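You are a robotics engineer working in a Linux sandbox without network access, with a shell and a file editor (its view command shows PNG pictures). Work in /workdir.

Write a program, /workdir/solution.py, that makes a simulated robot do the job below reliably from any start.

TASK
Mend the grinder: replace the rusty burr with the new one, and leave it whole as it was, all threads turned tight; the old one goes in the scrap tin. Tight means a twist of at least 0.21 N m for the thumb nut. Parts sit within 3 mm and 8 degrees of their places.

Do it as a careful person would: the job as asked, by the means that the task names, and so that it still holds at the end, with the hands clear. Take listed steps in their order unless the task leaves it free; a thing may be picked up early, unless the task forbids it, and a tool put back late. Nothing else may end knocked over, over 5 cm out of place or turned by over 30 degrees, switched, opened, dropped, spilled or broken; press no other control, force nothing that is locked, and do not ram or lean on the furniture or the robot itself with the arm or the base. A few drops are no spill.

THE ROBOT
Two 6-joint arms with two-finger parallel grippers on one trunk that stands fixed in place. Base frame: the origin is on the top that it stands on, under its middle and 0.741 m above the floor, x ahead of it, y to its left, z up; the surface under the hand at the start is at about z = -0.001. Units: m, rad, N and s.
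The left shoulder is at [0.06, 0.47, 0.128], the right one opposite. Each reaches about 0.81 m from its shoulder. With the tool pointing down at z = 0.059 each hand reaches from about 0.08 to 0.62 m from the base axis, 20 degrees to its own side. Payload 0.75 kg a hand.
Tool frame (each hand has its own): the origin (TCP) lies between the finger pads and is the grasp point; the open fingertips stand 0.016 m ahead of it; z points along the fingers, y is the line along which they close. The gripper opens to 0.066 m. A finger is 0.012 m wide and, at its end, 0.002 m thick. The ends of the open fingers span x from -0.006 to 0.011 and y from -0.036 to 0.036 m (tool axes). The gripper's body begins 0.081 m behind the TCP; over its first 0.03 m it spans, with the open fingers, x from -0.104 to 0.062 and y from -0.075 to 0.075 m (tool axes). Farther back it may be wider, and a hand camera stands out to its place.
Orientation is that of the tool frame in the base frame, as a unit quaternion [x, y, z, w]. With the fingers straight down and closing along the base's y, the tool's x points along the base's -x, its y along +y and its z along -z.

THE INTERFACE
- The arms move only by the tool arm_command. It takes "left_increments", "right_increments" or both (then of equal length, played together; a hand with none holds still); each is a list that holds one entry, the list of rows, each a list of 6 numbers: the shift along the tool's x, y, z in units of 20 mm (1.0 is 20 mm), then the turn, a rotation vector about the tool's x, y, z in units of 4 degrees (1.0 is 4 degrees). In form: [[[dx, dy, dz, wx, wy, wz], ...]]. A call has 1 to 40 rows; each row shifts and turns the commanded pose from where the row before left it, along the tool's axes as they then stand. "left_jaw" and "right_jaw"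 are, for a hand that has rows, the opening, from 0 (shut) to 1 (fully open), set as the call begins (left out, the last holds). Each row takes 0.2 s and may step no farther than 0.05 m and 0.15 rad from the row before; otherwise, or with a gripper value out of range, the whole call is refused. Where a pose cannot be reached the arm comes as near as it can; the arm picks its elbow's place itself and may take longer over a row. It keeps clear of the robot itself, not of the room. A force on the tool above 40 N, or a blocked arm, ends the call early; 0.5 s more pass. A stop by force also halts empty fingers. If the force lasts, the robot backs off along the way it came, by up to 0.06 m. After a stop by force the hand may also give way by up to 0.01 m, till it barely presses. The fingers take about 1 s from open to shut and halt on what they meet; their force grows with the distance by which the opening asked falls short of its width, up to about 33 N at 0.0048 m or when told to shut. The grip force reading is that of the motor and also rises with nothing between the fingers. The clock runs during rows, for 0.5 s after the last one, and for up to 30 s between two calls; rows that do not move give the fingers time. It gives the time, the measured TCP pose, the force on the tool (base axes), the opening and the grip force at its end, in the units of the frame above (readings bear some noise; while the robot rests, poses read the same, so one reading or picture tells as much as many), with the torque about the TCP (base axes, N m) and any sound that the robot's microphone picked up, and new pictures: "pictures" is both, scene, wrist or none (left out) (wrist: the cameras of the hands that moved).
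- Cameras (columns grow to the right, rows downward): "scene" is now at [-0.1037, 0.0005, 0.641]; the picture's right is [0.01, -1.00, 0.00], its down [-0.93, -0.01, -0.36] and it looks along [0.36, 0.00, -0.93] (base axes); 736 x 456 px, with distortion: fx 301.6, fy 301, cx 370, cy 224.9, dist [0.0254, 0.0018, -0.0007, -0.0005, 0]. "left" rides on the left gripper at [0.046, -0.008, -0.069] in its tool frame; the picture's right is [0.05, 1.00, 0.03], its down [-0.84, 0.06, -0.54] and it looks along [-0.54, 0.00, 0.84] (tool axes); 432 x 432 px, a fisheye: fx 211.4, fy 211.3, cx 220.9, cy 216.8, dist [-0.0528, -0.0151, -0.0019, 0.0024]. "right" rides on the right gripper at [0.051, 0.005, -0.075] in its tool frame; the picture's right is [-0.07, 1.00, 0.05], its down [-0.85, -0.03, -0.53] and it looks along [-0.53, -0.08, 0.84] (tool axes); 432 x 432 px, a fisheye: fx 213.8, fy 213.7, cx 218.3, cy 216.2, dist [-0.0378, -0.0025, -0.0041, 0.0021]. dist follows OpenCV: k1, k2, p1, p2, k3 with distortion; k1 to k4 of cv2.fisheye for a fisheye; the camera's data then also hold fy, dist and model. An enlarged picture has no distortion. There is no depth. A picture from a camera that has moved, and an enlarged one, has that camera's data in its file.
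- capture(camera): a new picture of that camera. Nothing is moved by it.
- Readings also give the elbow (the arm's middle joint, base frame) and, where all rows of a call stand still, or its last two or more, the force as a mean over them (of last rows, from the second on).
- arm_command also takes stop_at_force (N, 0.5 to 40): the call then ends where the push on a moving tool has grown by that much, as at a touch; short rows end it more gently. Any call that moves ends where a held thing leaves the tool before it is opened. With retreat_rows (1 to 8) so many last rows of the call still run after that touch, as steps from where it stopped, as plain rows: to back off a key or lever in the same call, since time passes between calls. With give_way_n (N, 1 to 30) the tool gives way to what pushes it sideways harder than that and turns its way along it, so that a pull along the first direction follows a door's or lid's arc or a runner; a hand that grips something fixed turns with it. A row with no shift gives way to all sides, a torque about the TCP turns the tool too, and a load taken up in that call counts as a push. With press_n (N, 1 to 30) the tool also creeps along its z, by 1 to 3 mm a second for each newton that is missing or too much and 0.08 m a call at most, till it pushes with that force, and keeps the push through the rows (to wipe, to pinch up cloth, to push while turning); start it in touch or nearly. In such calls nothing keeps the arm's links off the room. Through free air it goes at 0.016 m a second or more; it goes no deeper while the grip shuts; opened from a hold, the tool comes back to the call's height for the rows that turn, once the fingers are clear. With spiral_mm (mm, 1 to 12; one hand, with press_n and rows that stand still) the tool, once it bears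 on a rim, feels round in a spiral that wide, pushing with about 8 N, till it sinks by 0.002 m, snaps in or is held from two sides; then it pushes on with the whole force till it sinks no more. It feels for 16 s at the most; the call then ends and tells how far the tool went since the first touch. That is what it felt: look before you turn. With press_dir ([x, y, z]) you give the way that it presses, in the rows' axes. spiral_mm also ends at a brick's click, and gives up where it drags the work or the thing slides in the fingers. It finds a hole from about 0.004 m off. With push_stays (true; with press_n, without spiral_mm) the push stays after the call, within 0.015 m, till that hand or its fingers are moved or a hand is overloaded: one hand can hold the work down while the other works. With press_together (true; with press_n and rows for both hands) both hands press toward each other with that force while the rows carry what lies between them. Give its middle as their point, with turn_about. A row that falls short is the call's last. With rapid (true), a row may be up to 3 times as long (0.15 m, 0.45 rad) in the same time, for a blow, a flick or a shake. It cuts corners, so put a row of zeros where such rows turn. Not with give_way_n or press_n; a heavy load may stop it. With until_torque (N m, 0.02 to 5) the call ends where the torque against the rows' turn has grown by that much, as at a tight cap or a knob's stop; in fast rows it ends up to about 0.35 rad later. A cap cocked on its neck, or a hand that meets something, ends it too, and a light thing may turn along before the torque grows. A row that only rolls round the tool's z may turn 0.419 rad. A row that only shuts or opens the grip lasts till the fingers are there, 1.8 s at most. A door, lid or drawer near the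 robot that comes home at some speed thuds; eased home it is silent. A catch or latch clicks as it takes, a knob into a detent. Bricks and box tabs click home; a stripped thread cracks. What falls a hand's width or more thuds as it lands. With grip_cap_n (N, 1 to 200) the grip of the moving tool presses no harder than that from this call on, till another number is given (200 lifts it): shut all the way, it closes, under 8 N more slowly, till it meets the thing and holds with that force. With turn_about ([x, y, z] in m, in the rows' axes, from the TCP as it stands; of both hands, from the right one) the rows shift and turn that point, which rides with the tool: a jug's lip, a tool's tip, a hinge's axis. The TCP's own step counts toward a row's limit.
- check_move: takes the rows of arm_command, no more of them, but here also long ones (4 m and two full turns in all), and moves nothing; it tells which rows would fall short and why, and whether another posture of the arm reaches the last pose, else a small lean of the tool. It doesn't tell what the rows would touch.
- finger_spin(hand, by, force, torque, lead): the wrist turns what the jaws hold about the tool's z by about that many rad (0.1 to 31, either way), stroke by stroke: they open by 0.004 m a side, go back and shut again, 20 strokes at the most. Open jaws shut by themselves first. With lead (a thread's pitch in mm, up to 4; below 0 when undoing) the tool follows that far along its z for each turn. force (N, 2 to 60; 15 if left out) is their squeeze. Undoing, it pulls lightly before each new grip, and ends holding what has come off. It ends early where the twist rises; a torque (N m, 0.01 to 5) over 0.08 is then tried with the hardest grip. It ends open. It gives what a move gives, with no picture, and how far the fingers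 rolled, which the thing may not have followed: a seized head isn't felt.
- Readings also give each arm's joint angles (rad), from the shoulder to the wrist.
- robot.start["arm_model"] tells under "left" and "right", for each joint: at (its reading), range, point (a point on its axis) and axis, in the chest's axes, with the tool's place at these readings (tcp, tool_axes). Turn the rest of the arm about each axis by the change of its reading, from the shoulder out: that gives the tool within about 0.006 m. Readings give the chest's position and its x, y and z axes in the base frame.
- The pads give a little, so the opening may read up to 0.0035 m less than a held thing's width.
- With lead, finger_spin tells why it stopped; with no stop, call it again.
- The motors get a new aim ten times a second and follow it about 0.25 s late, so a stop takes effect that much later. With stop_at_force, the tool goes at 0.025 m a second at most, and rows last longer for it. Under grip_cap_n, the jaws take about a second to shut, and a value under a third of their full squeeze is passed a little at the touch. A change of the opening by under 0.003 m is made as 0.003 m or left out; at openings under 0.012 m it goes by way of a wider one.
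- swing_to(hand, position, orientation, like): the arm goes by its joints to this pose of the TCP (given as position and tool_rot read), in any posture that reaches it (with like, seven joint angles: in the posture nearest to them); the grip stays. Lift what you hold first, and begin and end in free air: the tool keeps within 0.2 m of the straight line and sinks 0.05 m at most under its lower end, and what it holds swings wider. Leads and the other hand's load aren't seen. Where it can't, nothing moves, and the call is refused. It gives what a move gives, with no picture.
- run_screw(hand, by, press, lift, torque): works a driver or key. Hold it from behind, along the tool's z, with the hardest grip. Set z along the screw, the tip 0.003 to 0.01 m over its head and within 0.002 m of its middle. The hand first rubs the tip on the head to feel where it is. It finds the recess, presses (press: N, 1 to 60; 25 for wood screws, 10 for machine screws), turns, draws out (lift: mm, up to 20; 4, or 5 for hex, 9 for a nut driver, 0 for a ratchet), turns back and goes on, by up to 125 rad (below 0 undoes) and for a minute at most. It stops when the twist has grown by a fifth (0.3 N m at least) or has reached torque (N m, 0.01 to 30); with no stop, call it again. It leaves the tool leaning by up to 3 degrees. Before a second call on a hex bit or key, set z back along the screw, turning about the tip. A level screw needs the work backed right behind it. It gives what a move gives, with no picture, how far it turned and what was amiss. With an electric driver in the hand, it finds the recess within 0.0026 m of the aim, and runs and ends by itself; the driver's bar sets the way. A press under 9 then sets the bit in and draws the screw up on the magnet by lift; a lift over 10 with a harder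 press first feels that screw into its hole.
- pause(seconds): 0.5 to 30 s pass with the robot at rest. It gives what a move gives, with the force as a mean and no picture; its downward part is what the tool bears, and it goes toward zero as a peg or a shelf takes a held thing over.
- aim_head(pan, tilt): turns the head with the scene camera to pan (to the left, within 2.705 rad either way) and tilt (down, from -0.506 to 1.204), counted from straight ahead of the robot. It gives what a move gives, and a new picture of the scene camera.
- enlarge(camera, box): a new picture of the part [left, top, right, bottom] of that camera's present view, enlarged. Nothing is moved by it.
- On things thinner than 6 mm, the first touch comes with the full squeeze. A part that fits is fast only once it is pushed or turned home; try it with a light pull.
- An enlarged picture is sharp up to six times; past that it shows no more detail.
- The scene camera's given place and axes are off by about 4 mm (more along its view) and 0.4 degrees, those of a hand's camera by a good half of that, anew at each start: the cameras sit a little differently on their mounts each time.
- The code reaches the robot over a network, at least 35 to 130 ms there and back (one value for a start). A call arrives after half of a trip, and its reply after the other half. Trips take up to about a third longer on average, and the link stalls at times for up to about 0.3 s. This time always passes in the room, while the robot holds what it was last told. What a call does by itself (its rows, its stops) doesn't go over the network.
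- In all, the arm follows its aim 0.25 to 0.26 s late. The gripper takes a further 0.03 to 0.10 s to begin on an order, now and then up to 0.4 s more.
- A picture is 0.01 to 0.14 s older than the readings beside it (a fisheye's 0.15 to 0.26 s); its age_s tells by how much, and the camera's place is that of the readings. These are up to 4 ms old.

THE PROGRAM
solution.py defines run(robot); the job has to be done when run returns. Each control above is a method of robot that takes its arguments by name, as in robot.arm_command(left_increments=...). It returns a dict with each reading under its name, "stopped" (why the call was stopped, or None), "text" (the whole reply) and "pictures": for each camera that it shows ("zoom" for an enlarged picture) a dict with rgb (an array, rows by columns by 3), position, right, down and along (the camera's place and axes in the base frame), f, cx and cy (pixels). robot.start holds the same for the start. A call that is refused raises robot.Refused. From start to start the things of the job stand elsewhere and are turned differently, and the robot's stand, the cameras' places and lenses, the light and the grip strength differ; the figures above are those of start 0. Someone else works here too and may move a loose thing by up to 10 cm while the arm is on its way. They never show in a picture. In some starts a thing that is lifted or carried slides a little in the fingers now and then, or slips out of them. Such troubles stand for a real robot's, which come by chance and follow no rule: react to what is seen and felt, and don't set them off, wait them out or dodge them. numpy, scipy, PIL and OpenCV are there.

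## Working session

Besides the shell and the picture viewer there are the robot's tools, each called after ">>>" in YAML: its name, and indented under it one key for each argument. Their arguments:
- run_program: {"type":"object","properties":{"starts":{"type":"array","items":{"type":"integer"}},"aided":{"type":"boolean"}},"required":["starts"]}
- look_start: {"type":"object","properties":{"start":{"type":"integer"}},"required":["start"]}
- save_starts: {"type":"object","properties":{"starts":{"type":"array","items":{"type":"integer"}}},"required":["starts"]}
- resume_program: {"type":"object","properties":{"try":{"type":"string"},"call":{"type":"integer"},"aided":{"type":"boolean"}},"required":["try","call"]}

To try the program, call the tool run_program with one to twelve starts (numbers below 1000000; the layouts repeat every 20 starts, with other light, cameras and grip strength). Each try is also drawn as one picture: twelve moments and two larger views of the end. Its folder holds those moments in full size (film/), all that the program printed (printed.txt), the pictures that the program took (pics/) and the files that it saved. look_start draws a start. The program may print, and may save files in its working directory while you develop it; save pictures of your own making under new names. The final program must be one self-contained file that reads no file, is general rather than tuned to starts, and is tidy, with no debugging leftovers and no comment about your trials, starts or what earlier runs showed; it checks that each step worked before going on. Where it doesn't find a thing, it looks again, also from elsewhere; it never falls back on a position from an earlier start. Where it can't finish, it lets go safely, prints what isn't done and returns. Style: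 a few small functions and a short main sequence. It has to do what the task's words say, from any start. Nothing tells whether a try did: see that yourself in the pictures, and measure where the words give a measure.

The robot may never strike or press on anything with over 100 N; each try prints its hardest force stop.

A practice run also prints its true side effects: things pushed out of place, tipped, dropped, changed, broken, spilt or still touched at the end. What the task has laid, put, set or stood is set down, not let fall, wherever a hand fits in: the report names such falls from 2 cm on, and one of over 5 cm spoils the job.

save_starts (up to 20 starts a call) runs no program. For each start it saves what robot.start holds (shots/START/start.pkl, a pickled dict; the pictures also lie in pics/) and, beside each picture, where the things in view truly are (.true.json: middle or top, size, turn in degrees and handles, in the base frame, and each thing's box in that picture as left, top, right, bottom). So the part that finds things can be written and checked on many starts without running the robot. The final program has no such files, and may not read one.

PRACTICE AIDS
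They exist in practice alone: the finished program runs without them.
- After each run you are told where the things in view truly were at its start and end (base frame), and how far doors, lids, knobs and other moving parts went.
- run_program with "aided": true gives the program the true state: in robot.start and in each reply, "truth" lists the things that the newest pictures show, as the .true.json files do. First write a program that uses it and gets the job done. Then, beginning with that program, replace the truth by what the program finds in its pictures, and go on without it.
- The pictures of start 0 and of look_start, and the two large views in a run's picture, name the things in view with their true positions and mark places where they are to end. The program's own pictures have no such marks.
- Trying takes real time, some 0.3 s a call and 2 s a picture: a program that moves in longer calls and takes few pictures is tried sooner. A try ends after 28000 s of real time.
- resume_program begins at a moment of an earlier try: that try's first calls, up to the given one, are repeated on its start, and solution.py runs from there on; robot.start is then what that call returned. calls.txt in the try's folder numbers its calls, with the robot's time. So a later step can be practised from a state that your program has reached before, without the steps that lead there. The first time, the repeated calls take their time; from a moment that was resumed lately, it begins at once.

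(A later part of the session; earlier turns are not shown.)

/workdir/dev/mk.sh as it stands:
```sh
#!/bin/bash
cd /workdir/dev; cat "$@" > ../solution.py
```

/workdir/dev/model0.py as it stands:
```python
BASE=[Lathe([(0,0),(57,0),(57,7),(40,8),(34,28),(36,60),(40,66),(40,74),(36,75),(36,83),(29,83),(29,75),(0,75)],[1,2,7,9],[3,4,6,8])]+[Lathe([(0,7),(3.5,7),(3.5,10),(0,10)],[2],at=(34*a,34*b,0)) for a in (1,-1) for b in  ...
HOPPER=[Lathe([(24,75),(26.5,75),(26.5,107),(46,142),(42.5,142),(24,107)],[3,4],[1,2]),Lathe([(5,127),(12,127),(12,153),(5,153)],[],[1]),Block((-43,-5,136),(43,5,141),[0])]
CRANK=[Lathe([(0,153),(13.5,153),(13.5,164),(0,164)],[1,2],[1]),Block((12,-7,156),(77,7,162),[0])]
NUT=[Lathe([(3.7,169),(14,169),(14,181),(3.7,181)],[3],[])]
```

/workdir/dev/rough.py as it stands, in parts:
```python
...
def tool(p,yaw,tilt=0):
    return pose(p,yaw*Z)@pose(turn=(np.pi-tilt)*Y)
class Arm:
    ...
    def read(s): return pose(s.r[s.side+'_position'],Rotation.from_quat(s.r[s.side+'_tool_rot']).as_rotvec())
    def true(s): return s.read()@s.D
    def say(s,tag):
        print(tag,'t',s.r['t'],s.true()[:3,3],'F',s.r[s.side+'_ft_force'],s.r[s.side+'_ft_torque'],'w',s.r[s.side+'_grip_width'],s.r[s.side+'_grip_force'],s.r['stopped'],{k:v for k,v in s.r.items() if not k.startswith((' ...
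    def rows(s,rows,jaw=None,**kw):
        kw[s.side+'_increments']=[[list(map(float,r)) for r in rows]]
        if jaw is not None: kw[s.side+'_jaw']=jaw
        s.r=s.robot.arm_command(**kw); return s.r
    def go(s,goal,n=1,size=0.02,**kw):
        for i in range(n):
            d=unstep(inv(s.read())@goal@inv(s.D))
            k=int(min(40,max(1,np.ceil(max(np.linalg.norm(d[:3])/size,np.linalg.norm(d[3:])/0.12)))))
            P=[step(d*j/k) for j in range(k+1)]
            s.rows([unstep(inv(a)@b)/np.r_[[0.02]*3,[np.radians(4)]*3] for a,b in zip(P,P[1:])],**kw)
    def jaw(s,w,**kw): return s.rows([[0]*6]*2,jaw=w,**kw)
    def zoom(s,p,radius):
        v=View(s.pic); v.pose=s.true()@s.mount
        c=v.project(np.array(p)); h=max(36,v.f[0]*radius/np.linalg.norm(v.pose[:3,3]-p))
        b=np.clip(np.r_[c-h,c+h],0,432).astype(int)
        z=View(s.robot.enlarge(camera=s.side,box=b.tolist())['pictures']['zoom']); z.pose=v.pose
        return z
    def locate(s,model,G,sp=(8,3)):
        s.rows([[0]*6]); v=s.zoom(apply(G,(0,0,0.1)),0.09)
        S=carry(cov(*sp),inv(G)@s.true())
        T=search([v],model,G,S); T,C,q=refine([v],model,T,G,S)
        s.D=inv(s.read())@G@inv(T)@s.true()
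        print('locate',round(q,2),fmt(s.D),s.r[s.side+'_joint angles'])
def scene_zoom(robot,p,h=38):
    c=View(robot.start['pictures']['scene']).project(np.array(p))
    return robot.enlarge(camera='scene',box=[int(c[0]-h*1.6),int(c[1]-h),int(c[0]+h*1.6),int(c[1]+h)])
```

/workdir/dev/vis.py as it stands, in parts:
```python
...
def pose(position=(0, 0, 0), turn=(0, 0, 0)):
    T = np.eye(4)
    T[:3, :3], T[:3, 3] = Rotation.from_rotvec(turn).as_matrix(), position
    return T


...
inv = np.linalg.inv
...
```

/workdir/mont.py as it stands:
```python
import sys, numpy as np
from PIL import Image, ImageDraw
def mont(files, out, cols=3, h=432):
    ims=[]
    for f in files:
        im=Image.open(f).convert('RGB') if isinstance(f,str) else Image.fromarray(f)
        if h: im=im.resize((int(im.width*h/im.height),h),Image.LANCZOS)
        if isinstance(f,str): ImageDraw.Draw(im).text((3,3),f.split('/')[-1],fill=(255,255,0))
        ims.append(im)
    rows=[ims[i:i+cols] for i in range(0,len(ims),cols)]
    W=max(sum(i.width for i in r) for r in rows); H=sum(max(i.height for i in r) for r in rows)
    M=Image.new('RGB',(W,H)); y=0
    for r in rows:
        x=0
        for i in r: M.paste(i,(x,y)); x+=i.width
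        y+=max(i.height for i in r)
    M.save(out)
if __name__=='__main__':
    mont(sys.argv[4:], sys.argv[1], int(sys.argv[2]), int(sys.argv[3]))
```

```bash
cd /workdir; cat runs/006*/printed.txt | grep -vE "^(left_|right_|chest|head)"; cat runs/006*/calls.txt | tail -12;  python3 mont.py pics/m.png 4 330 $(ls runs/006*/pics/*.png | grep -v /000_ | tail -n 12)
```

```text
locate 0.83 [ 3.9 -0.1 -4.1] mm [-2.81 -0.27 -0.25] deg [1.203, 0.279, 0.0, 1.087, 0.0, 1.773, -0.002]
locate 0.8 [ 3.3  0.5 -3.3] mm [-2.77 -0.26  0.95] deg [1.223, 0.279, 0.0, 1.286, -0.049, 1.593, 0.024]
locate 0.8 [ 3.3  0.3 -3.5] mm [-2.83 -0.25  1.03] deg [1.223, 0.264, 0.0, 1.309, -0.049, 1.573, 0.002]
locate 0.77 [ 3.1  0.4 -3.3] mm [-2.83 -0.26  1.06] deg [1.222, 0.264, 0.0, 1.37, -0.049, 1.515, 0.003]
at nut t 15.4 [ 0.216  -0.0682  0.1869] F [0.5, 0.1, -1.6] [0.12, -0.14, 0.0] w 0.0459 0.1 None {}
spin t 92.3 [ 0.2184 -0.062   0.1873] F [-0.8, -3.0, -1.1] [0.16, -0.11, 0.0] w 0.0661 0.1 None {'fingers rolled': -7.016, 'strokes': 5}
t: 92.3
]
fingers rolled: -7.016
strokes: 5
spin t 170.5 [ 0.2188 -0.0601  0.1891] F [0.8, 0.5, -0.1] [0.01, -0.1, 0.0] w 0.0661 0.0 None {'fingers rolled': -4.049, 'strokes': 4}
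t: 170.5
1]
fingers rolled: -4.049
strokes: 4
spin t 237.0 [ 0.2197 -0.0618  0.188 ] F [-0.8, -3.3, -2.4] [0.12, -0.12, 0.0] w 0.0661 0.0 None {'fingers rolled': -3.892, 'strokes': 5}
t: 237.0
fingers rolled: -3.892
strokes: 5
17 15.4 s arm_command
18 15.5 s enlarge
19 16.1 s enlarge
20 92.3 s finger_spin
21 92.5 s enlarge
22 92.6 s enlarge
23 170.5 s finger_spin
24 170.6 s enlarge
25 170.7 s enlarge
26 237.0 s finger_spin
27 237.1 s enlarge
28 237.2 s enlarge
```

View /workdir/pics/m.png

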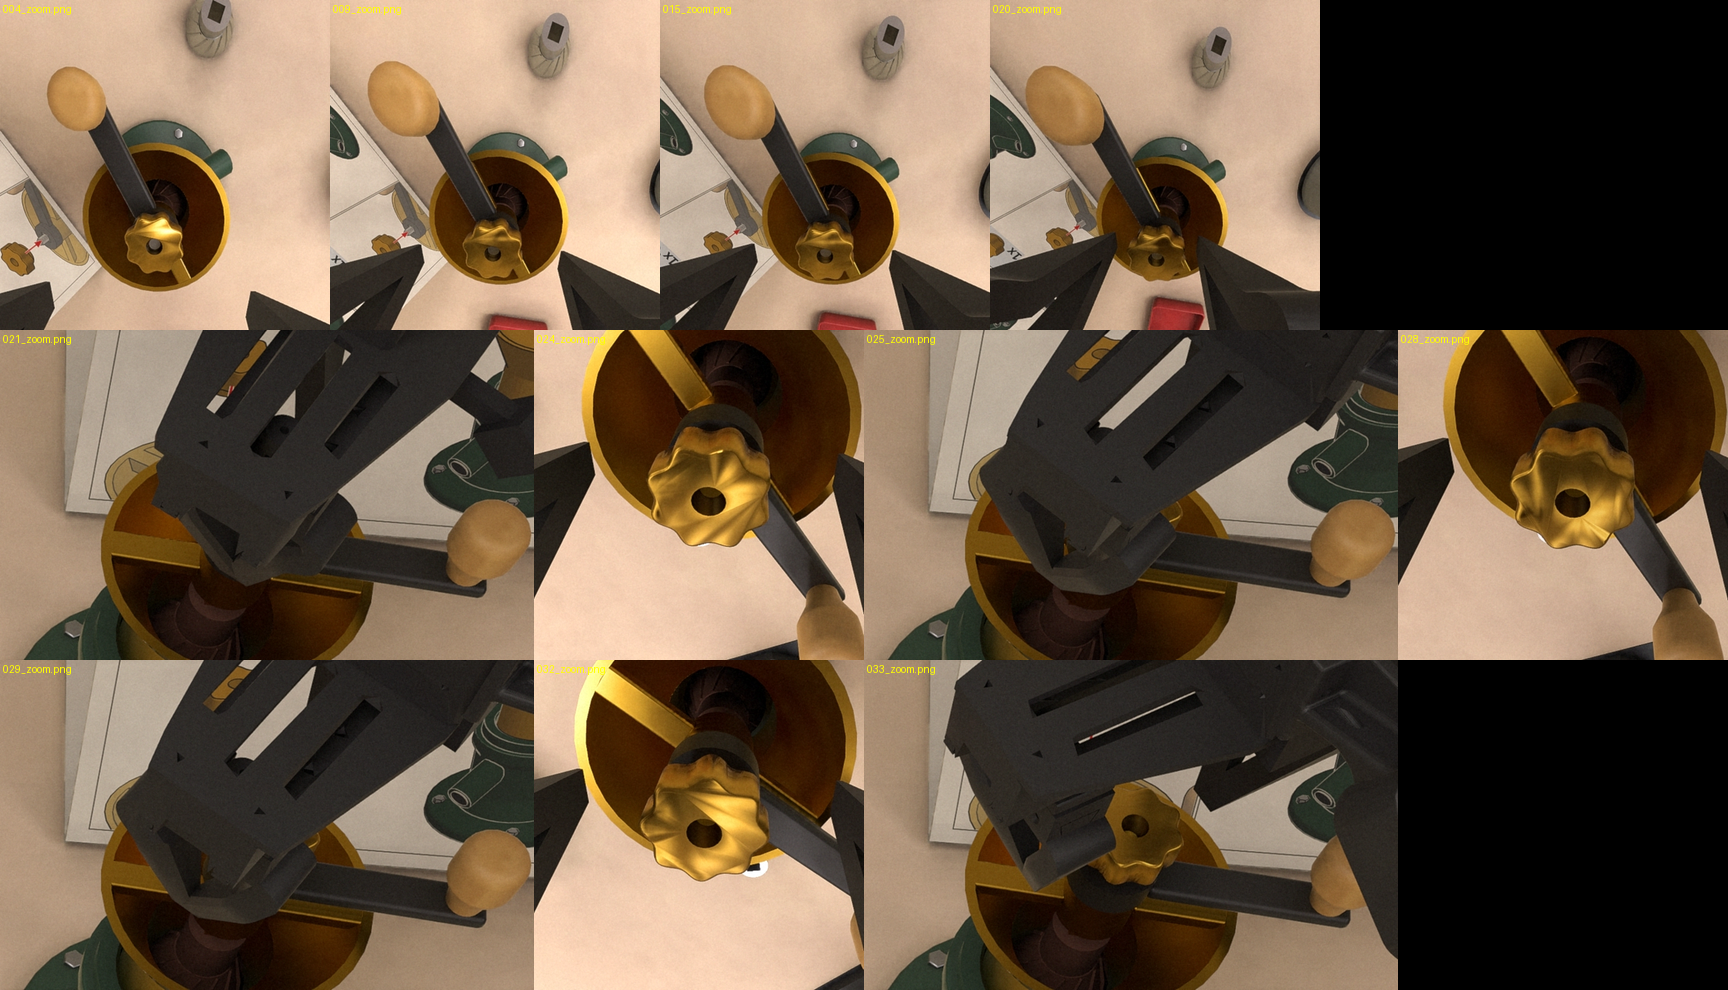

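```bash
cd /workdir/dev; cat > e2.py <<'EOF'
def tr(r,names=('thumb nut','grinder handle')):
    return [(t['name'][:5],t['centre'],t['yaw'],t['tilt']) for t in r['truth'] if t['name'] in names]
def roll(a,by,lead=0,**kw):
    n=int(np.ceil(abs(by)/0.4))
    a.rows([[0,0,by/n/(2*np.pi)*lead/20,0,0,np.degrees(by/n)/4]]*n,**kw)
def run(robot):
    T={t['name']:t for t in robot.start['truth']}
    h=T['brass hopper']; G=pose([*h['centre'][:2],h['foot_top_z'][0]-0.075],np.radians(h['yaw'])*Z)
    a=Arm(robot,'right'); g=G[:3,3]
    yaw=np.arctan2(g[1]+0.47,g[0]-0.06); M=BASE+HOPPER+CRANK+NUT
    a.go(tool(g+0.26*Z,yaw),2); a.locate(M,G)
    a.go(tool(g+0.21*Z,yaw),2); a.locate(M,G,(4,1.5))
    a.go(tool(g+0.205*Z,yaw),3); a.locate(M,G,(2,1))
    a.go(tool(g+0.187*Z,yaw),3,jaw=0.7); a.locate(M,G,(2,1)); a.say('at nut')
    roll(a,2.75)
    for i in range(12):
        a.jaw(0,grip_cap_n=20); a.jaw(0); a.say('shut')
        roll(a,-5.5,1.25); a.say('rolled'); print(a.r['right_joint angles'], tr(robot.capture(camera='right')))
        z0=a.read()[2,3]
        a.rows([[0,0,-0.3,0,0,0]]); a.say('pull'); t=tr(robot.capture(camera='right')); print(a.read()[2,3]-z0,t)
        if t[0][1][2]>0.188: break
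        a.rows([[0,0,0.3,0,0,0]]); a.say('back')
        a.jaw(0.7); a.jaw(0.7); roll(a,5.5)
    roll(a,2.75)
    a.rows([[0,0,-1,0,0,0]]*2); a.zoom(g+0.19*Z,0.05); scene_zoom(robot,g+0.17*Z)
EOF
./mk.sh vis.py model0.py rough.py e2.py
```

```text
(no output)
```

>>> run_program:
  starts: [4]
  aided: true

```text
start 4: the program ran to its end; ended at 181 s after 143 calls; force stops 0; side effects: none; picture: runs/007_start4/film.png
truly, at the start (base frame, m): new burr middle [0.135, -0.167, 0.022], turned 141.0 degrees; brass hopper middle [0.216, -0.067, 0.114], turned -84.0 degrees; grinder handle middle [0.219, -0.101, 0.171], turned -84.0 degrees; thumb nut middle [0.216, -0.067, 0.173], turned -84.0 degrees; rusty burr middle [0.216, -0.067, 0.097], turned -84.0 degrees; scrap tin top [0.303, 0.194, 0.004], turned -121.0 degrees; leaflet middle [0.442, -0.202, 0.132], turned -79.0 degrees; scrap tin middle [0.303, 0.194, 0.014], turned -121.0 degrees
truly, at the end (base frame, m): new burr middle [0.135, -0.167, 0.022], turned 141.0 degrees; brass hopper middle [0.216, -0.067, 0.114], turned -84.0 degrees; grinder handle middle [0.219, -0.102, 0.168], turned -84.0 degrees; thumb nut middle [0.216, -0.067, 0.18], turned 147.0 degrees; rusty burr middle [0.216, -0.067, 0.097], turned -84.0 degrees; scrap tin top [0.303, 0.194, 0.004], turned -121.0 degrees; leaflet middle [0.442, -0.202, 0.132], turned -79.0 degrees; scrap tin middle [0.303, 0.194, 0.014], turned -121.0 degrees
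269, 0.0, 1.323, -0.044, 1.555, -2.716] [('grind', [0.219, -0.102, 0.168], -84.0, 8), ('thumb', [0.216, -0.068, 0.181], -115.0, 0)]
pull t 133.8 [ 0.2202 -0.0622  0.2032] F [0.2, -1.7, -5.4] [0.22, -0.01, -0.01] w 0.0283 17.6 None {}
0.003899999999999987 [('grind', [0.219, -0.102, 0.168], -84.0, 8), ('thumb', [0.216, -0.068, 0.185], -115.0, 0)]
back t 134.7 [ 0.2206 -0.0613  0.201 ] F [2.9, 9.0, 2.0] [-0.14, 0.17, -0.03] w 0.0283 18.0 None {}
shut t 143.0 [ 0.2176 -0.0601  0.1998] F [0.5, 1.8, -0.5] [0.22, 0.01, 0.01] w 0.0283 19.3 None {}
rolled t 146.4 [ 0.2206 -0.0619  0.2011] F [-3.1, -5.4, 0.7] [0.22, -0.09, 0.02] w 0.0283 19.6 None {}
[1.22, 0.269, 0.0, 1.318, -0.045, 1.562, -2.721] [('grind', [0.219, -0.102, 0.168], -84.0, 8), ('thumb', [0.216, -0.068, 0.182], -161.0, 0)]
pull t 147.3 [ 0.2204 -0.0623  0.205 ] F [-1.2, -3.0, -5.5] [0.19, -0.08, 0.01] w 0.0283 19.4 None {}
0.0039000000000000146 [('grind', [0.219, -0.102, 0.168], -84.0, 8), ('thumb', [0.216, -0.068, 0.186], -161.0, 1)]
back t 148.2 [ 0.221  -0.0603  0.2043] F [2.7, 7.1, 4.1] [-0.17, 0.05, -0.03] w 0.0283 19.5 None {}
shut t 156.4 [ 0.2172 -0.0595  0.2018] F [4.2, 11.5, 5.0] [-0.24, 0.09, -0.01] w 0.0283 19.2 None {}
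rolled t 158.6 [ 0.1961 -0.0592  0.2018] F [-0.8, -2.2, -0.5] [0.14, -0.18, -0.03] w 0.0 25.2 stopped in row 5 (right hand): the held thing left the tool; the commanded pose is now the measured one {}
[1.255, 0.265, 0.0, 1.318, -0.023, 1.571, 1.157] [('grind', [0.219, -0.102, 0.168], -84.0, 8), ('thumb', [0.216, -0.067, 0.18], 159.0, 0)]
pull t 159.5 [ 0.1953 -0.0609  0.2044] F [-2.5, -4.6, -4.1] [0.15, -0.14, -0.01] w 0.0 25.5 None {}
0.002600000000000019 [('grind', [0.219, -0.102, 0.168], -84.0, 8), ('thumb', [0.216, -0.067, 0.18], 159.0, 0)]
back t 160.4 [ 0.1958 -0.0594  0.2034] F [1.8, 5.6, 3.2] [-0.19, 0.0, 0.0] w 0.0 25.4 None {}
shut t 167.9 [ 0.199  -0.0561  0.2006] F [1.3, 4.1, 0.6] [0.14, -0.12, -0.02] w 0.0 25.5 None {}
rolled t 171.3 [ 0.1978 -0.0575  0.2014] F [-1.5, -2.6, -2.2] [-0.01, 0.05, 0.02] w 0.0 25.9 None {}
[1.262, 0.267, 0.0, 1.318, -0.019, 1.576, -2.435] [('grind', [0.219, -0.102, 0.168], -84.0, 8), ('thumb', [0.216, -0.067, 0.18], -173.0, 0)]
pull t 172.2 [ 0.1989 -0.0584  0.2039] F [-2.2, -3.7, -6.3] [0.16, -0.07, 0.01] w 0.0 26.0 None {}
0.0025000000000000022 [('grind', [0.219, -0.102, 0.168], -84.0, 8), ('thumb', [0.216, -0.067, 0.181], -173.0, 0)]
back t 173.1 [ 0.2    -0.0567  0.2046] F [0.7, 6.4, 3.6] [-0.19, 0.15, 0.02] w 0.0 25.7 None {}
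```

```bash
cd /workdir; cat runs/007*/printed.txt | head -60; cat runs/007*/calls.txt | tail -5;  python3 mont.py pics/m.png 4 330 $(ls runs/007*/pics/*.png | grep -v /000_ | tail -n 8)
```

```text
locate 0.83 [ 3.9 -0.1 -4.1] mm [-2.81 -0.27 -0.25] deg [1.203, 0.279, 0.0, 1.087, 0.0, 1.773, -0.002]
locate 0.79 [ 3.3  0.4 -3.3] mm [-2.84 -0.28  0.91] deg [1.223, 0.279, 0.0, 1.286, -0.049, 1.59, 0.026]
locate 0.76 [ 3.4  0.5 -3.3] mm [-2.79 -0.3   0.13] deg [1.223, 0.265, 0.0, 1.307, -0.049, 1.573, 0.003]
locate 0.76 [ 3.1  0.5 -3.4] mm [-2.73 -0.21  1.  ] deg [1.218, 0.264, 0.0, 1.365, -0.044, 1.517, 0.019]
at nut t 15.6 [ 0.2164 -0.0677  0.1882] F [-1.0, -2.8, -2.9] [0.08, -0.1, 0.04] w 0.0459 0.1 None {}
shut t 20.9 [ 0.2175 -0.0605  0.1882] F [1.2, 5.6, 0.1] [-0.1, 0.07, -0.02] w 0.0302 17.7 None {}
rolled t 24.3 [ 0.2197 -0.0622  0.1891] F [-0.3, 3.5, -2.7] [-0.25, -0.07, -0.03] w 0.0302 18.0 None {}
[1.222, 0.264, 0.0, 1.365, -0.044, 1.513, -2.714] [('grind', [0.22, -0.101, 0.17], -83.0, 3), ('thumb', [0.216, -0.067, 0.174], -130.0, 0)]
pull t 25.2 [ 0.2195 -0.0627  0.1905] F [-4.2, -7.5, -14.2] [0.16, -0.21, -0.03] w 0.0305 18.8 None {}
0.0014000000000000123 [('grind', [0.22, -0.101, 0.17], -83.0, 3), ('thumb', [0.216, -0.067, 0.174], -128.0, 0)]
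back t 26.1 [ 0.2194 -0.0627  0.1907] F [-0.8, -0.9, -3.3] [-0.24, -0.05, -0.04] w 0.0302 17.5 None {}
shut t 34.2 [ 0.2174 -0.0601  0.19  ] F [1.1, 6.9, 2.5] [-0.23, -0.01, -0.06] w 0.0297 17.4 None {}
rolled t 37.6 [ 0.2205 -0.0618  0.191 ] F [-1.6, -0.4, 0.1] [0.02, -0.22, -0.04] w 0.0294 19.4 None {}
[1.22, 0.264, 0.0, 1.356, -0.044, 1.518, -2.716] [('grind', [0.22, -0.102, 0.169], -83.0, 5), ('thumb', [0.216, -0.067, 0.175], -171.0, 0)]
pull t 38.5 [ 0.2201 -0.062   0.1926] F [-2.3, -5.3, -12.9] [0.18, -0.16, -0.03] w 0.0291 18.3 None {}
0.0015999999999999903 [('grind', [0.22, -0.102, 0.169], -83.0, 6), ('thumb', [0.216, -0.067, 0.175], -165.0, 0)]
back t 39.9 [ 0.2202 -0.0618  0.1928] F [0.9, 6.8, 4.0] [-0.21, -0.01, -0.08] w 0.0286 19.1 None {}
shut t 48.5 [ 0.2176 -0.06    0.1904] F [2.4, 8.2, 3.5] [-0.18, 0.03, -0.04] w 0.0286 17.4 None {}
rolled t 51.9 [ 0.2202 -0.062   0.1915] F [-0.7, 1.3, -5.2] [-0.12, -0.09, -0.06] w 0.0283 19.3 None {}
[1.22, 0.267, 0.0, 1.351, -0.044, 1.525, -2.717] [('grind', [0.219, -0.102, 0.168], -84.0, 8), ('thumb', [0.216, -0.067, 0.176], 153.0, 0)]
pull t 52.8 [ 0.2198 -0.0621  0.192 ] F [-1.5, -4.3, -19.4] [0.24, -0.27, -0.03] w 0.0283 19.5 None {}
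0.0005000000000000004 [('grind', [0.219, -0.102, 0.168], -84.0, 8), ('thumb', [0.216, -0.067, 0.176], 155.0, 0)]
back t 53.7 [ 0.2198 -0.0621  0.1919] F [1.5, 7.4, -1.2] [-0.25, 0.02, -0.04] w 0.0283 19.1 None {}
shut t 61.9 [ 0.2177 -0.0595  0.1898] F [-0.6, 2.1, -0.4] [0.17, -0.08, 0.04] w 0.0283 19.7 None {}
rolled t 65.3 [ 0.2209 -0.0613  0.1906] F [0.7, 4.2, -2.9] [-0.25, -0.16, -0.03] w 0.0283 19.4 None {}
[1.222, 0.271, 0.0, 1.349, -0.047, 1.527, -2.714] [('grind', [0.219, -0.102, 0.168], -84.0, 8), ('thumb', [0.216, -0.067, 0.178], 110.0, 0)]
pull t 66.2 [ 0.22   -0.0617  0.1921] F [-1.7, -4.4, -19.9] [0.21, -0.14, -0.06] w 0.0283 20.2 None {}
0.0015000000000000013 [('grind', [0.219, -0.102, 0.168], -84.0, 8), ('thumb', [0.216, -0.067, 0.178], 111.0, 0)]
back t 67.2 [ 0.22   -0.0617  0.1921] F [1.5, 6.1, -4.3] [-0.28, 0.03, -0.07] w 0.0283 19.6 None {}
shut t 75.4 [ 0.2175 -0.059   0.1918] F [0.5, 3.7, 0.1] [0.11, 0.04, 0.04] w 0.0283 19.2 None {}
rolled t 78.8 [ 0.2208 -0.0612  0.1925] F [-0.7, 1.5, 0.3] [-0.24, -0.14, -0.06] w 0.0283 19.1 None {}
[1.22, 0.271, 0.0, 1.344, -0.045, 1.531, -2.716] [('grind', [0.219, -0.102, 0.168], -84.0, 8), ('thumb', [0.216, -0.067, 0.179], 65.0, 0)]
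pull t 79.7 [ 0.2207 -0.0611  0.1926] F [-3.0, -5.4, -15.6] [0.2, -0.25, -0.04] w 0.0283 19.2 None {}
9.999999999998899e-05 [('grind', [0.219, -0.102, 0.168], -84.0, 8), ('thumb', [0.216, -0.067, 0.179], 65.0, 0)]
back t 80.5 [ 0.2207 -0.0611  0.1926] F [3.4, 10.4, 4.0] [-0.37, 0.06, -0.09] w 0.0283 18.6 None {}
shut t 88.9 [ 0.2175 -0.0607  0.1915] F [0.6, 5.3, -0.2] [-0.09, 0.16, 0.0] w 0.0283 19.1 None {}
rolled t 92.3 [ 0.2199 -0.0619  0.1922] F [0.3, 2.7, -1.9] [-0.26, 0.0, -0.07] w 0.0283 19.3 None {}
[1.222, 0.272, 0.0, 1.34, -0.045, 1.541, -2.714] [('grind', [0.219, -0.102, 0.168], -84.0, 8), ('thumb', [0.216, -0.067, 0.18], 20.0, 0)]
pull t 93.2 [ 0.2196 -0.062   0.1927] F [-2.6, -3.2, -18.7] [0.17, -0.15, -0.05] w 0.0283 19.9 None {}
0.0005000000000000004 [('grind', [0.219, -0.102, 0.168], -84.0, 8), ('thumb', [0.216, -0.067, 0.18], 21.0, 0)]
back t 94.1 [ 0.2195 -0.0623  0.193 ] F [2.0, 7.4, -2.6] [-0.29, 0.05, -0.04] w 0.0283 19.1 None {}
shut t 102.5 [ 0.2176 -0.0609  0.1942] F [-0.3, 2.7, 0.4] [-0.11, 0.18, 0.01] w 0.0283 19.8 None {}
rolled t 105.9 [ 0.22   -0.0625  0.195 ] F [0.3, 3.2, -0.3] [-0.13, 0.16, -0.03] w 0.0283 19.3 None {}
[1.22, 0.271, 0.0, 1.333, -0.042, 1.55, -2.721] [('grind', [0.219, -0.102, 0.168], -84.0, 8), ('thumb', [0.216, -0.067, 0.181], -24.0, 1)]
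pull t 106.8 [ 0.2201 -0.0626  0.1975] F [-0.5, -0.3, -5.8] [0.24, -0.02, 0.01] w 0.0283 19.3 None {}
0.0025000000000000022 [('grind', [0.219, -0.102, 0.168], -84.0, 8), ('thumb', [0.217, -0.068, 0.183], -24.0, 1)]
back t 107.7 [ 0.2199 -0.0618  0.1963] F [2.0, 7.7, 2.7] [-0.2, 0.14, -0.03] w 0.0283 19.6 None {}
shut t 116.0 [ 0.2178 -0.0606  0.1964] F [-1.1, -1.5, 0.3] [0.06, -0.05, 0.01] w 0.0283 17.5 None {}
rolled t 119.3 [ 0.22   -0.0618  0.1967] F [2.7, 6.6, 0.9] [-0.15, 0.12, -0.01] w 0.0283 17.0 None {}
[1.22, 0.271, 0.0, 1.33, -0.044, 1.55, -2.714] [('grind', [0.219, -0.102, 0.168], -84.0, 8), ('thumb', [0.216, -0.067, 0.181], -70.0, 0)]
pull t 120.2 [ 0.2198 -0.0626  0.1999] F [-1.0, -2.3, -5.9] [0.19, 0.02, 0.0] w 0.0283 17.4 None {}
0.0031999999999999806 [('grind', [0.219, -0.102, 0.168], -84.0, 8), ('thumb', [0.216, -0.068, 0.184], -70.0, 1)]
back t 121.1 [ 0.2201 -0.0616  0.1994] F [2.2, 8.2, 2.6] [-0.23, 0.1, 0.03] w 0.0283 17.4 None {}
shut t 129.5 [ 0.2177 -0.0596  0.199 ] F [-0.1, -0.4, -0.1] [0.22, 0.04, 0.03] w 0.0283 17.6 None {}
rolled t 132.9 [ 0.2205 -0.0615  0.1993] F [1.6, 5.3, 0.3] [-0.12, 0.11, -0.01] w 0.0283 18.5 None {}
[1.22, 0.269, 0.0, 1.323, -0.044, 1.555, -2.716] [('grind', [0.219, -0.102, 0.168], -84.0, 8), ('thumb', [0.216, -0.068, 0.181], -115.0, 0)]
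pull t 133.8 [ 0.2202 -0.0622  0.2032] F [0.2, -1.7, -5.4] [0.22, -0.01, -0.01] w 0.0283 17.6 None {}
0.003899999999999987 [('grind', [0.219, -0.102, 0.168], -84.0, 8), ('thumb', [0.216, -0.068, 0.185], -115.0, 0)]
back t 134.7 [ 0.2206 -0.0613  0.201 ] F [2.9, 9.0, 2.0] [-0.14, 0.17, -0.03] w 0.0283 18.0 None {}
shut t 143.0 [ 0.2176 -0.0601  0.1998] F [0.5, 1.8, -0.5] [0.22, 0.01, 0.01] w 0.0283 19.3 None {}
139 179.2 s arm_command
140 180.0 s arm_command
141 181.0 s arm_command
142 181.1 s enlarge
143 181.2 s enlarge
```

View /workdir/pics/m.png

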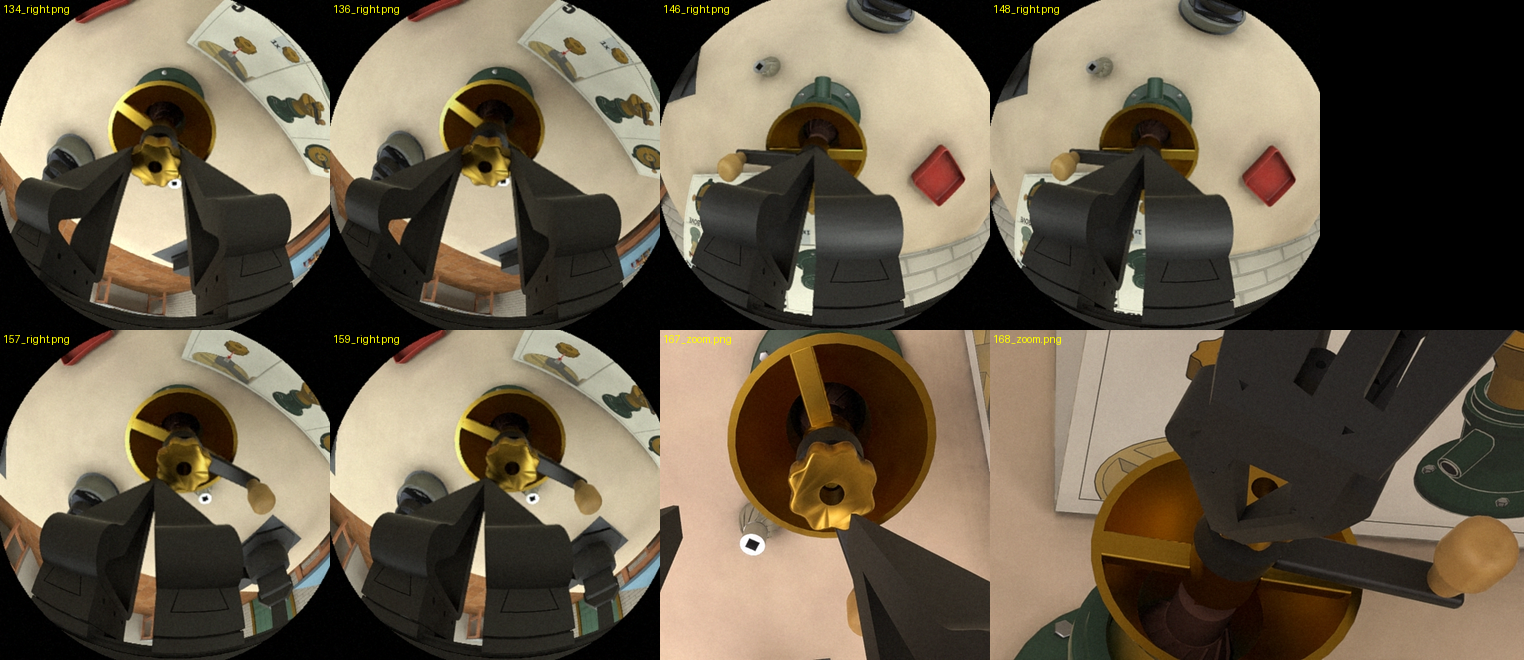

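```bash
cd /workdir/dev; python3 - <<'EOF'
s=open('rough.py').read()
s=s.replace("def true(s): return s.read()@s.D","""def true(s):
        T=s.read(); T[:3,3]+=s.D[:3,3]; T[:3,:3]=s.D[:3,:3]@T[:3,:3]; return T
    def cmd(s,goal):
        T=goal.copy(); T[:3,3]-=s.D[:3,3]; T[:3,:3]=s.D[:3,:3].T@T[:3,:3]; return T""")
s=s.replace("inv(s.read())@goal@inv(s.D)","inv(s.read())@s.cmd(goal)")
s=s.replace("s.D=inv(s.read())@G@inv(T)@s.true()","N=G@inv(T)@s.true(); s.D[:3,3]=N[:3,3]-s.read()[:3,3]; s.D[:3,:3]=N[:3,:3]@s.read()[:3,:3].T")
s+='''
def tr(r,names=None):
    return [(t['name'][:9],t['centre'],t['yaw'],t['tilt']) for t in r['truth'] if 'centre' in t and (names is None or t['name'] in names)]
def roll(a,by,lead=0,**kw):
    n=int(np.ceil(abs(by)/0.4))
    a.rows([[0,0,by/n/(2*np.pi)*lead/20,0,0,np.degrees(by/n)/4]]*n,**kw)
'''
open('rough.py','w').write(s)
EOF
cat > e3.py <<'EOF'
def run(robot):
    T={t['name']:t for t in robot.start['truth']}
    h=T['brass hopper']; G=pose([*h['centre'][:2],h['foot_top_z'][0]-0.075],np.radians(h['yaw'])*Z)
    a=Arm(robot,'right'); l=Arm(robot,'left'); g=G[:3,3]
    yaw=np.arctan2(g[1]+0.47,g[0]-0.06); M=BASE+HOPPER+CRANK+NUT
    ly=np.arctan2(g[1]-0.47,g[0]-0.06); e=np.array([np.cos(ly),np.sin(ly),0])
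    l.go(tool(g-0.2*e+0.3*Z,ly,0.5)); l.go(tool(g-0.15*e+0.17*Z,ly,0.9),2); l.locate(M,G)
    def side(z=0.17,r=0.055):
        l.r=a.r; l.zoom(g+z*Z,r)
    a.go(tool(g+0.26*Z,yaw),2); a.locate(M,G)
    a.go(tool(g+0.21*Z,yaw),2); a.locate(M,G,(4,1.5))
    a.go(tool(g+0.186*Z,yaw),3,jaw=0.7); a.say('at nut'); side()
    for i in range(8):
        roll(a,2.75 if i==0 else 5.5)
        a.jaw(0,grip_cap_n=20); 
        roll(a,-5.5,1.25); a.say('rolled')
        if i<7: a.jaw(0.7)
    roll(a,2.75); side()
    a.rows([[0,0,-1,0,0,0]]*2); a.zoom(g+0.21*Z,0.04); side(0.19); scene_zoom(robot,g+0.17*Z)
    def put(p,z,yaw):
        t=a.true()[:3,3]
        a.go(tool([p[0],p[1],t[2]],yaw)); a.go(tool([p[0],p[1],z+0.02],yaw),2)
        a.go(tool([p[0],p[1],z-0.01],yaw),stop_at_force=8); a.say('put')
        a.zoom(a.true()[:3,3],0.06); a.jaw(0.8); a.go(tool([p[0],p[1],z+0.05],yaw)); a.zoom(np.r_[p,z/2],0.06); scene_zoom(robot,np.r_[p,z/2])
        print(tr(robot.capture(camera='scene')))
        a.go(tool([p[0],p[1],0.26],yaw))
    put((0.25,-0.22),0.022,0.9)
    y2=np.radians(h['yaw']+180)
    a.go(tool(g+0.26*Z,y2)); a.go(tool(g+0.2*Z,y2),2); a.locate(BASE+HOPPER,G,(4,1.5)); a.zoom(g+0.17*Z,0.04)
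    a.go(tool(g+0.169*Z,y2),3,jaw=0.7); a.jaw(0,grip_cap_n=200); a.say('crank'); side(); a.zoom(g+0.17*Z,0.07)
    a.go(tool(g+0.22*Z,y2),size=0.005); a.say('lifted'); side(0.19); a.zoom(g+0.21*Z,0.07); scene_zoom(robot,g+0.17*Z); print(tr(robot.capture(camera='scene')))
    put((0.10,-0.25),0.017,y2)
    a.go(tool(g+0.26*Z,y2)); a.go(tool(g+0.2*Z,y2),2); a.locate(BASE+HOPPER,G,(4,1.5)); a.zoom(g+0.17*Z,0.04); side(); scene_zoom(robot,g+0.17*Z)
    a.go(tool(g+0.152*Z,y2),3,jaw=0.7); a.jaw(0); a.say('hopper'); side(); a.zoom(g+0.14*Z,0.07)
    for z in (0.18,0.21,0.24,0.28):
        a.go(tool(g+z*Z,y2),size=0.005); a.say('lifted'); print(tr(robot.capture(camera='scene'),['brass hopper']))
    side(0.19,0.09); a.zoom(g+0.26*Z,0.07); scene_zoom(robot,g+0.17*Z)
    put((0.28,-0.31),0.077,0.9)
    a.go(tool(g+0.26*Z,y2)); a.go(tool(g+0.2*Z,y2),2); a.locate(BASE,G,(4,1.5)); a.zoom(g+0.17*Z,0.02); side(0.17,0.02); side(0.1); scene_zoom(robot,g+0.13*Z)
    a.go(tool(g+0.118*Z,y2),3,jaw=0.7); a.jaw(0); a.say('burr'); side(0.12); a.zoom(g+0.1*Z,0.07)
    for z in (0.15,0.19,0.24):
        a.go(tool(g+z*Z,y2),size=0.005); a.say('lifted'); print(tr(robot.capture(camera='scene'),['rusty burr']))
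    side(0.19); side(0.1); a.zoom(g+0.2*Z,0.05); scene_zoom(robot,g+0.2*Z); scene_zoom(robot,g+0.08*Z)
EOF
./mk.sh vis.py model0.py rough.py e3.py
```

```text
(no output)
```

>>> run_program:
  starts: [4]
  aided: true

```text
start 4: the program ran to its end; ended at 192 s after 155 calls; force stops 0; side effects: spicemill burr old is still touched; picture: runs/008_start4/film.png
truly, at the start (base frame, m): new burr middle [0.135, -0.167, 0.022], turned 141.0 degrees; brass hopper middle [0.216, -0.067, 0.114], turned -84.0 degrees; grinder handle middle [0.219, -0.101, 0.171], turned -84.0 degrees; thumb nut middle [0.216, -0.067, 0.173], turned -84.0 degrees; rusty burr middle [0.216, -0.067, 0.097], turned -84.0 degrees; scrap tin top [0.303, 0.194, 0.004], turned -121.0 degrees; leaflet middle [0.442, -0.202, 0.132], turned -79.0 degrees; scrap tin middle [0.303, 0.194, 0.014], turned -121.0 degrees
truly, at the end (base frame, m): new burr middle [0.135, -0.167, 0.022], turned 141.0 degrees; brass hopper middle [0.282, -0.306, 0.039], turned -129.0 degrees; grinder handle middle [0.105, -0.277, 0.018], turned -85.0 degrees; thumb nut middle [0.251, -0.219, 0.008], turned 97.0 degrees; rusty burr middle [0.216, -0.07, 0.224], turned -84.0 degrees; scrap tin top [0.303, 0.194, 0.004], turned -121.0 degrees; scrap tin middle [0.303, 0.194, 0.014], turned -121.0 degrees; leaflet middle [0.442, -0.202, 0.132], turned -79.0 degrees
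the commanded pose now lies on the row's line, as far along as the tool got {}
[('new burr', [0.135, -0.167, 0.022], 141.0, 0), ('brass hop', [0.216, -0.067, 0.114], -84.0, 0), ('grinder h', [0.105, -0.277, 0.018], -85.0, 0), ('thumb nut', [0.251, -0.219, 0.008], 97.0, 0), ('rusty bur', [0.216, -0.067, 0.097], -84.0, 0), ('scrap tin', [0.303, 0.194, 0.014], -121.0, 0), ('leaflet', [0.442, -0.202, 0.132], -79.0, 0)]
locate 0.85 [-1.5 -2.9  3.1] mm [ 1.16  2.64 -1.63] deg [1.222, 0.281, 0.0, 1.335, -0.054, 1.546, -0.482]
hopper t 148.9 [ 0.2156 -0.0671  0.1511] F [2.3, 3.9, -0.3] [0.24, 0.05, 0.0] w 0.0244 32.7 None {}
lifted t 150.9 [ 0.2147 -0.0677  0.1705] F [1.5, 4.4, -9.4] [0.24, -0.13, 0.04] w 0.0244 32.8 None {}
[('brass hop', [0.215, -0.069, 0.133], -84.0, 1)]
lifted t 153.2 [ 0.2157 -0.0666  0.2101] F [-0.5, 0.2, -6.0] [0.15, -0.19, -0.02] w 0.0244 33.0 None {}
[('brass hop', [0.216, -0.068, 0.173], -84.0, 1)]
lifted t 155.1 [ 0.2157 -0.0675  0.2394] F [1.0, 2.1, -7.7] [0.12, -0.12, -0.05] w 0.0244 32.7 None {}
[('brass hop', [0.217, -0.068, 0.202], -84.0, 0)]
lifted t 157.6 [ 0.214  -0.0707  0.2915] F [-3.9, -11.2, -10.1] [0.14, -0.16, -0.02] w 0.0244 33.0 None {}
[('brass hop', [0.215, -0.071, 0.254], -83.0, 2)]
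put t 166.5 [ 0.2825 -0.3083  0.0767] F [0.9, -0.1, -1.9] [0.06, -0.32, 0.05] w 0.0246 33.4 stopped in row 2 (right hand): the force on the tool changed by as much as was asked; the commanded pose now lies on the row's line, as far along as the tool got {}
[('new burr', [0.135, -0.167, 0.022], 141.0, 0), ('brass hop', [0.282, -0.306, 0.039], -129.0, 0), ('grinder h', [0.105, -0.277, 0.018], -85.0, 0), ('thumb nut', [0.251, -0.219, 0.008], 97.0, 0), ('rusty bur', [0.216, -0.067, 0.097], -84.0, 0), ('leaflet', [0.442, -0.202, 0.132], -79.0, 0), ('scrap tin', [0.303, 0.194, 0.014], -121.0, 0)]
locate 0.83 [-1.4 -3.6  3.4] mm [ 1.42  2.82 -1.51] deg [1.227, 0.274, 0.0, 1.325, -0.054, 1.555, -0.482]
burr t 183.2 [ 0.2155 -0.0674  0.1172] F [1.3, 4.2, 8.3] [-0.18, 0.24, -0.02] w 0.0199 33.0 None {}
lifted t 185.4 [ 0.2153 -0.0677  0.1351] F [2.4, 5.3, -9.2] [0.27, -0.1, -0.01] w 0.0199 33.0 None {}
[('rusty bur', [0.216, -0.068, 0.114], -84.0, 0)]
lifted t 188.3 [ 0.2152 -0.0678  0.1878] F [0.7, 3.6, -6.1] [0.21, -0.12, 0.0] w 0.0199 33.2 None {}
[('rusty bur', [0.216, -0.068, 0.167], -84.0, 1)]
lifted t 191.2 [ 0.2156 -0.0695  0.2448] F [-1.6, -2.3, -5.8] [0.23, 0.02, 0.04] w 0.0199 32.3 None {}
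[('rusty bur', [0.216, -0.07, 0.224], -84.0, 1)]
```

```bash
cd /workdir; cat runs/008*/printed.txt | cut -c1-330 | grep -v rolled;  python3 mont.py pics/m.png 7 260 $(ls runs/008*/pics/*zoom.png)
```

```text
locate 0.74 [-14.6  -6.8   0.3] mm [ 1.45 -4.42 -1.24] deg [1.288, -0.227, 0.0, 2.297, -0.014, 0.176, 0.021]
locate 0.82 [-1.5 -3.8  4. ] mm [1.22 2.5  0.17] deg [1.204, 0.279, 0.0, 1.091, -0.003, 1.773, 0.002]
locate 0.81 [-1.8 -2.8  3.3] mm [ 1.31  2.31 -0.98] deg [1.223, 0.279, 0.0, 1.3, -0.049, 1.581, 0.021]
at nut t 19.9 [ 0.2153 -0.0667  0.186 ] F [2.5, 8.6, 1.7] [-0.19, -0.04, 0.0] w 0.0459 0.0 None {}
put t 105.9 [ 0.2509 -0.2197  0.0255] F [2.0, 2.5, -1.3] [0.15, -0.15, 0.08] w 0.0302 18.6 stopped in row 2 (right hand): the force on the tool changed by as much as was asked; the commanded pose now lies on the row's line, as far along as the tool got {}
[('new burr', [0.135, -0.167, 0.022], 141.0, 0), ('brass hop', [0.216, -0.067, 0.114], -84.0, 0), ('grinder h', [0.219, -0.102, 0.168], -84.0, 8), ('thumb nut', [0.251, -0.219, 0.008], 97.0, 0), ('rusty bur', [0.216, -0.067, 0.097], -84.0, 0), ('leaflet', [0.442, -0.202, 0.132], -79.0, 0), ('scrap tin', [0.303, 0.194, 0.014], -1
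locate 0.79 [-1.6 -3.   3.3] mm [ 1.31  2.65 -1.84] deg [1.223, 0.276, 0.0, 1.325, -0.047, 1.555, -0.475]
crank t 121.3 [ 0.2159 -0.0677  0.1683] F [-2.1, -5.2, -0.2] [0.2, 0.01, 0.0] w 0.0269 32.9 None {}
lifted t 124.3 [ 0.2166 -0.0676  0.2148] F [-1.2, -0.9, -5.3] [0.19, -0.07, 0.02] w 0.0269 33.0 None {}
[('new burr', [0.135, -0.167, 0.022], 141.0, 0), ('brass hop', [0.216, -0.067, 0.114], -84.0, 0), ('grinder h', [0.221, -0.102, 0.215], -84.0, 7), ('thumb nut', [0.251, -0.219, 0.008], 97.0, 0), ('rusty bur', [0.216, -0.067, 0.097], -84.0, 0), ('scrap tin', [0.303, 0.194, 0.014], -121.0, 0), ('leaflet', [0.442, -0.202, 0.132], -
put t 132.7 [ 0.1015 -0.2448  0.0181] F [-0.8, -3.0, 3.2] [0.24, 0.12, -0.03] w 0.0269 33.0 stopped in row 2 (right hand): the force on the tool changed by as much as was asked; the commanded pose now lies on the row's line, as far along as the tool got {}
[('new burr', [0.135, -0.167, 0.022], 141.0, 0), ('brass hop', [0.216, -0.067, 0.114], -84.0, 0), ('grinder h', [0.105, -0.277, 0.018], -85.0, 0), ('thumb nut', [0.251, -0.219, 0.008], 97.0, 0), ('rusty bur', [0.216, -0.067, 0.097], -84.0, 0), ('scrap tin', [0.303, 0.194, 0.014], -121.0, 0), ('leaflet', [0.442, -0.202, 0.132], -
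locate 0.85 [-1.5 -2.9  3.1] mm [ 1.16  2.64 -1.63] deg [1.222, 0.281, 0.0, 1.335, -0.054, 1.546, -0.482]
hopper t 148.9 [ 0.2156 -0.0671  0.1511] F [2.3, 3.9, -0.3] [0.24, 0.05, 0.0] w 0.0244 32.7 None {}
lifted t 150.9 [ 0.2147 -0.0677  0.1705] F [1.5, 4.4, -9.4] [0.24, -0.13, 0.04] w 0.0244 32.8 None {}
[('brass hop', [0.215, -0.069, 0.133], -84.0, 1)]
lifted t 153.2 [ 0.2157 -0.0666  0.2101] F [-0.5, 0.2, -6.0] [0.15, -0.19, -0.02] w 0.0244 33.0 None {}
[('brass hop', [0.216, -0.068, 0.173], -84.0, 1)]
lifted t 155.1 [ 0.2157 -0.0675  0.2394] F [1.0, 2.1, -7.7] [0.12, -0.12, -0.05] w 0.0244 32.7 None {}
[('brass hop', [0.217, -0.068, 0.202], -84.0, 0)]
lifted t 157.6 [ 0.214  -0.0707  0.2915] F [-3.9, -11.2, -10.1] [0.14, -0.16, -0.02] w 0.0244 33.0 None {}
[('brass hop', [0.215, -0.071, 0.254], -83.0, 2)]
put t 166.5 [ 0.2825 -0.3083  0.0767] F [0.9, -0.1, -1.9] [0.06, -0.32, 0.05] w 0.0246 33.4 stopped in row 2 (right hand): the force on the tool changed by as much as was asked; the commanded pose now lies on the row's line, as far along as the tool got {}
[('new burr', [0.135, -0.167, 0.022], 141.0, 0), ('brass hop', [0.282, -0.306, 0.039], -129.0, 0), ('grinder h', [0.105, -0.277, 0.018], -85.0, 0), ('thumb nut', [0.251, -0.219, 0.008], 97.0, 0), ('rusty bur', [0.216, -0.067, 0.097], -84.0, 0), ('leaflet', [0.442, -0.202, 0.132], -79.0, 0), ('scrap tin', [0.303, 0.194, 0.014], -
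locate 0.83 [-1.4 -3.6  3.4] mm [ 1.42  2.82 -1.51] deg [1.227, 0.274, 0.0, 1.325, -0.054, 1.555, -0.482]
burr t 183.2 [ 0.2155 -0.0674  0.1172] F [1.3, 4.2, 8.3] [-0.18, 0.24, -0.02] w 0.0199 33.0 None {}
lifted t 185.4 [ 0.2153 -0.0677  0.1351] F [2.4, 5.3, -9.2] [0.27, -0.1, -0.01] w 0.0199 33.0 None {}
[('rusty bur', [0.216, -0.068, 0.114], -84.0, 0)]
lifted t 188.3 [ 0.2152 -0.0678  0.1878] F [0.7, 3.6, -6.1] [0.21, -0.12, 0.0] w 0.0199 33.2 None {}
[('rusty bur', [0.216, -0.068, 0.167], -84.0, 1)]
lifted t 191.2 [ 0.2156 -0.0695  0.2448] F [-1.6, -2.3, -5.8] [0.23, 0.02, 0.04] w 0.0199 32.3 None {}
[('rusty bur', [0.216, -0.07, 0.224], -84.0, 1)]
```

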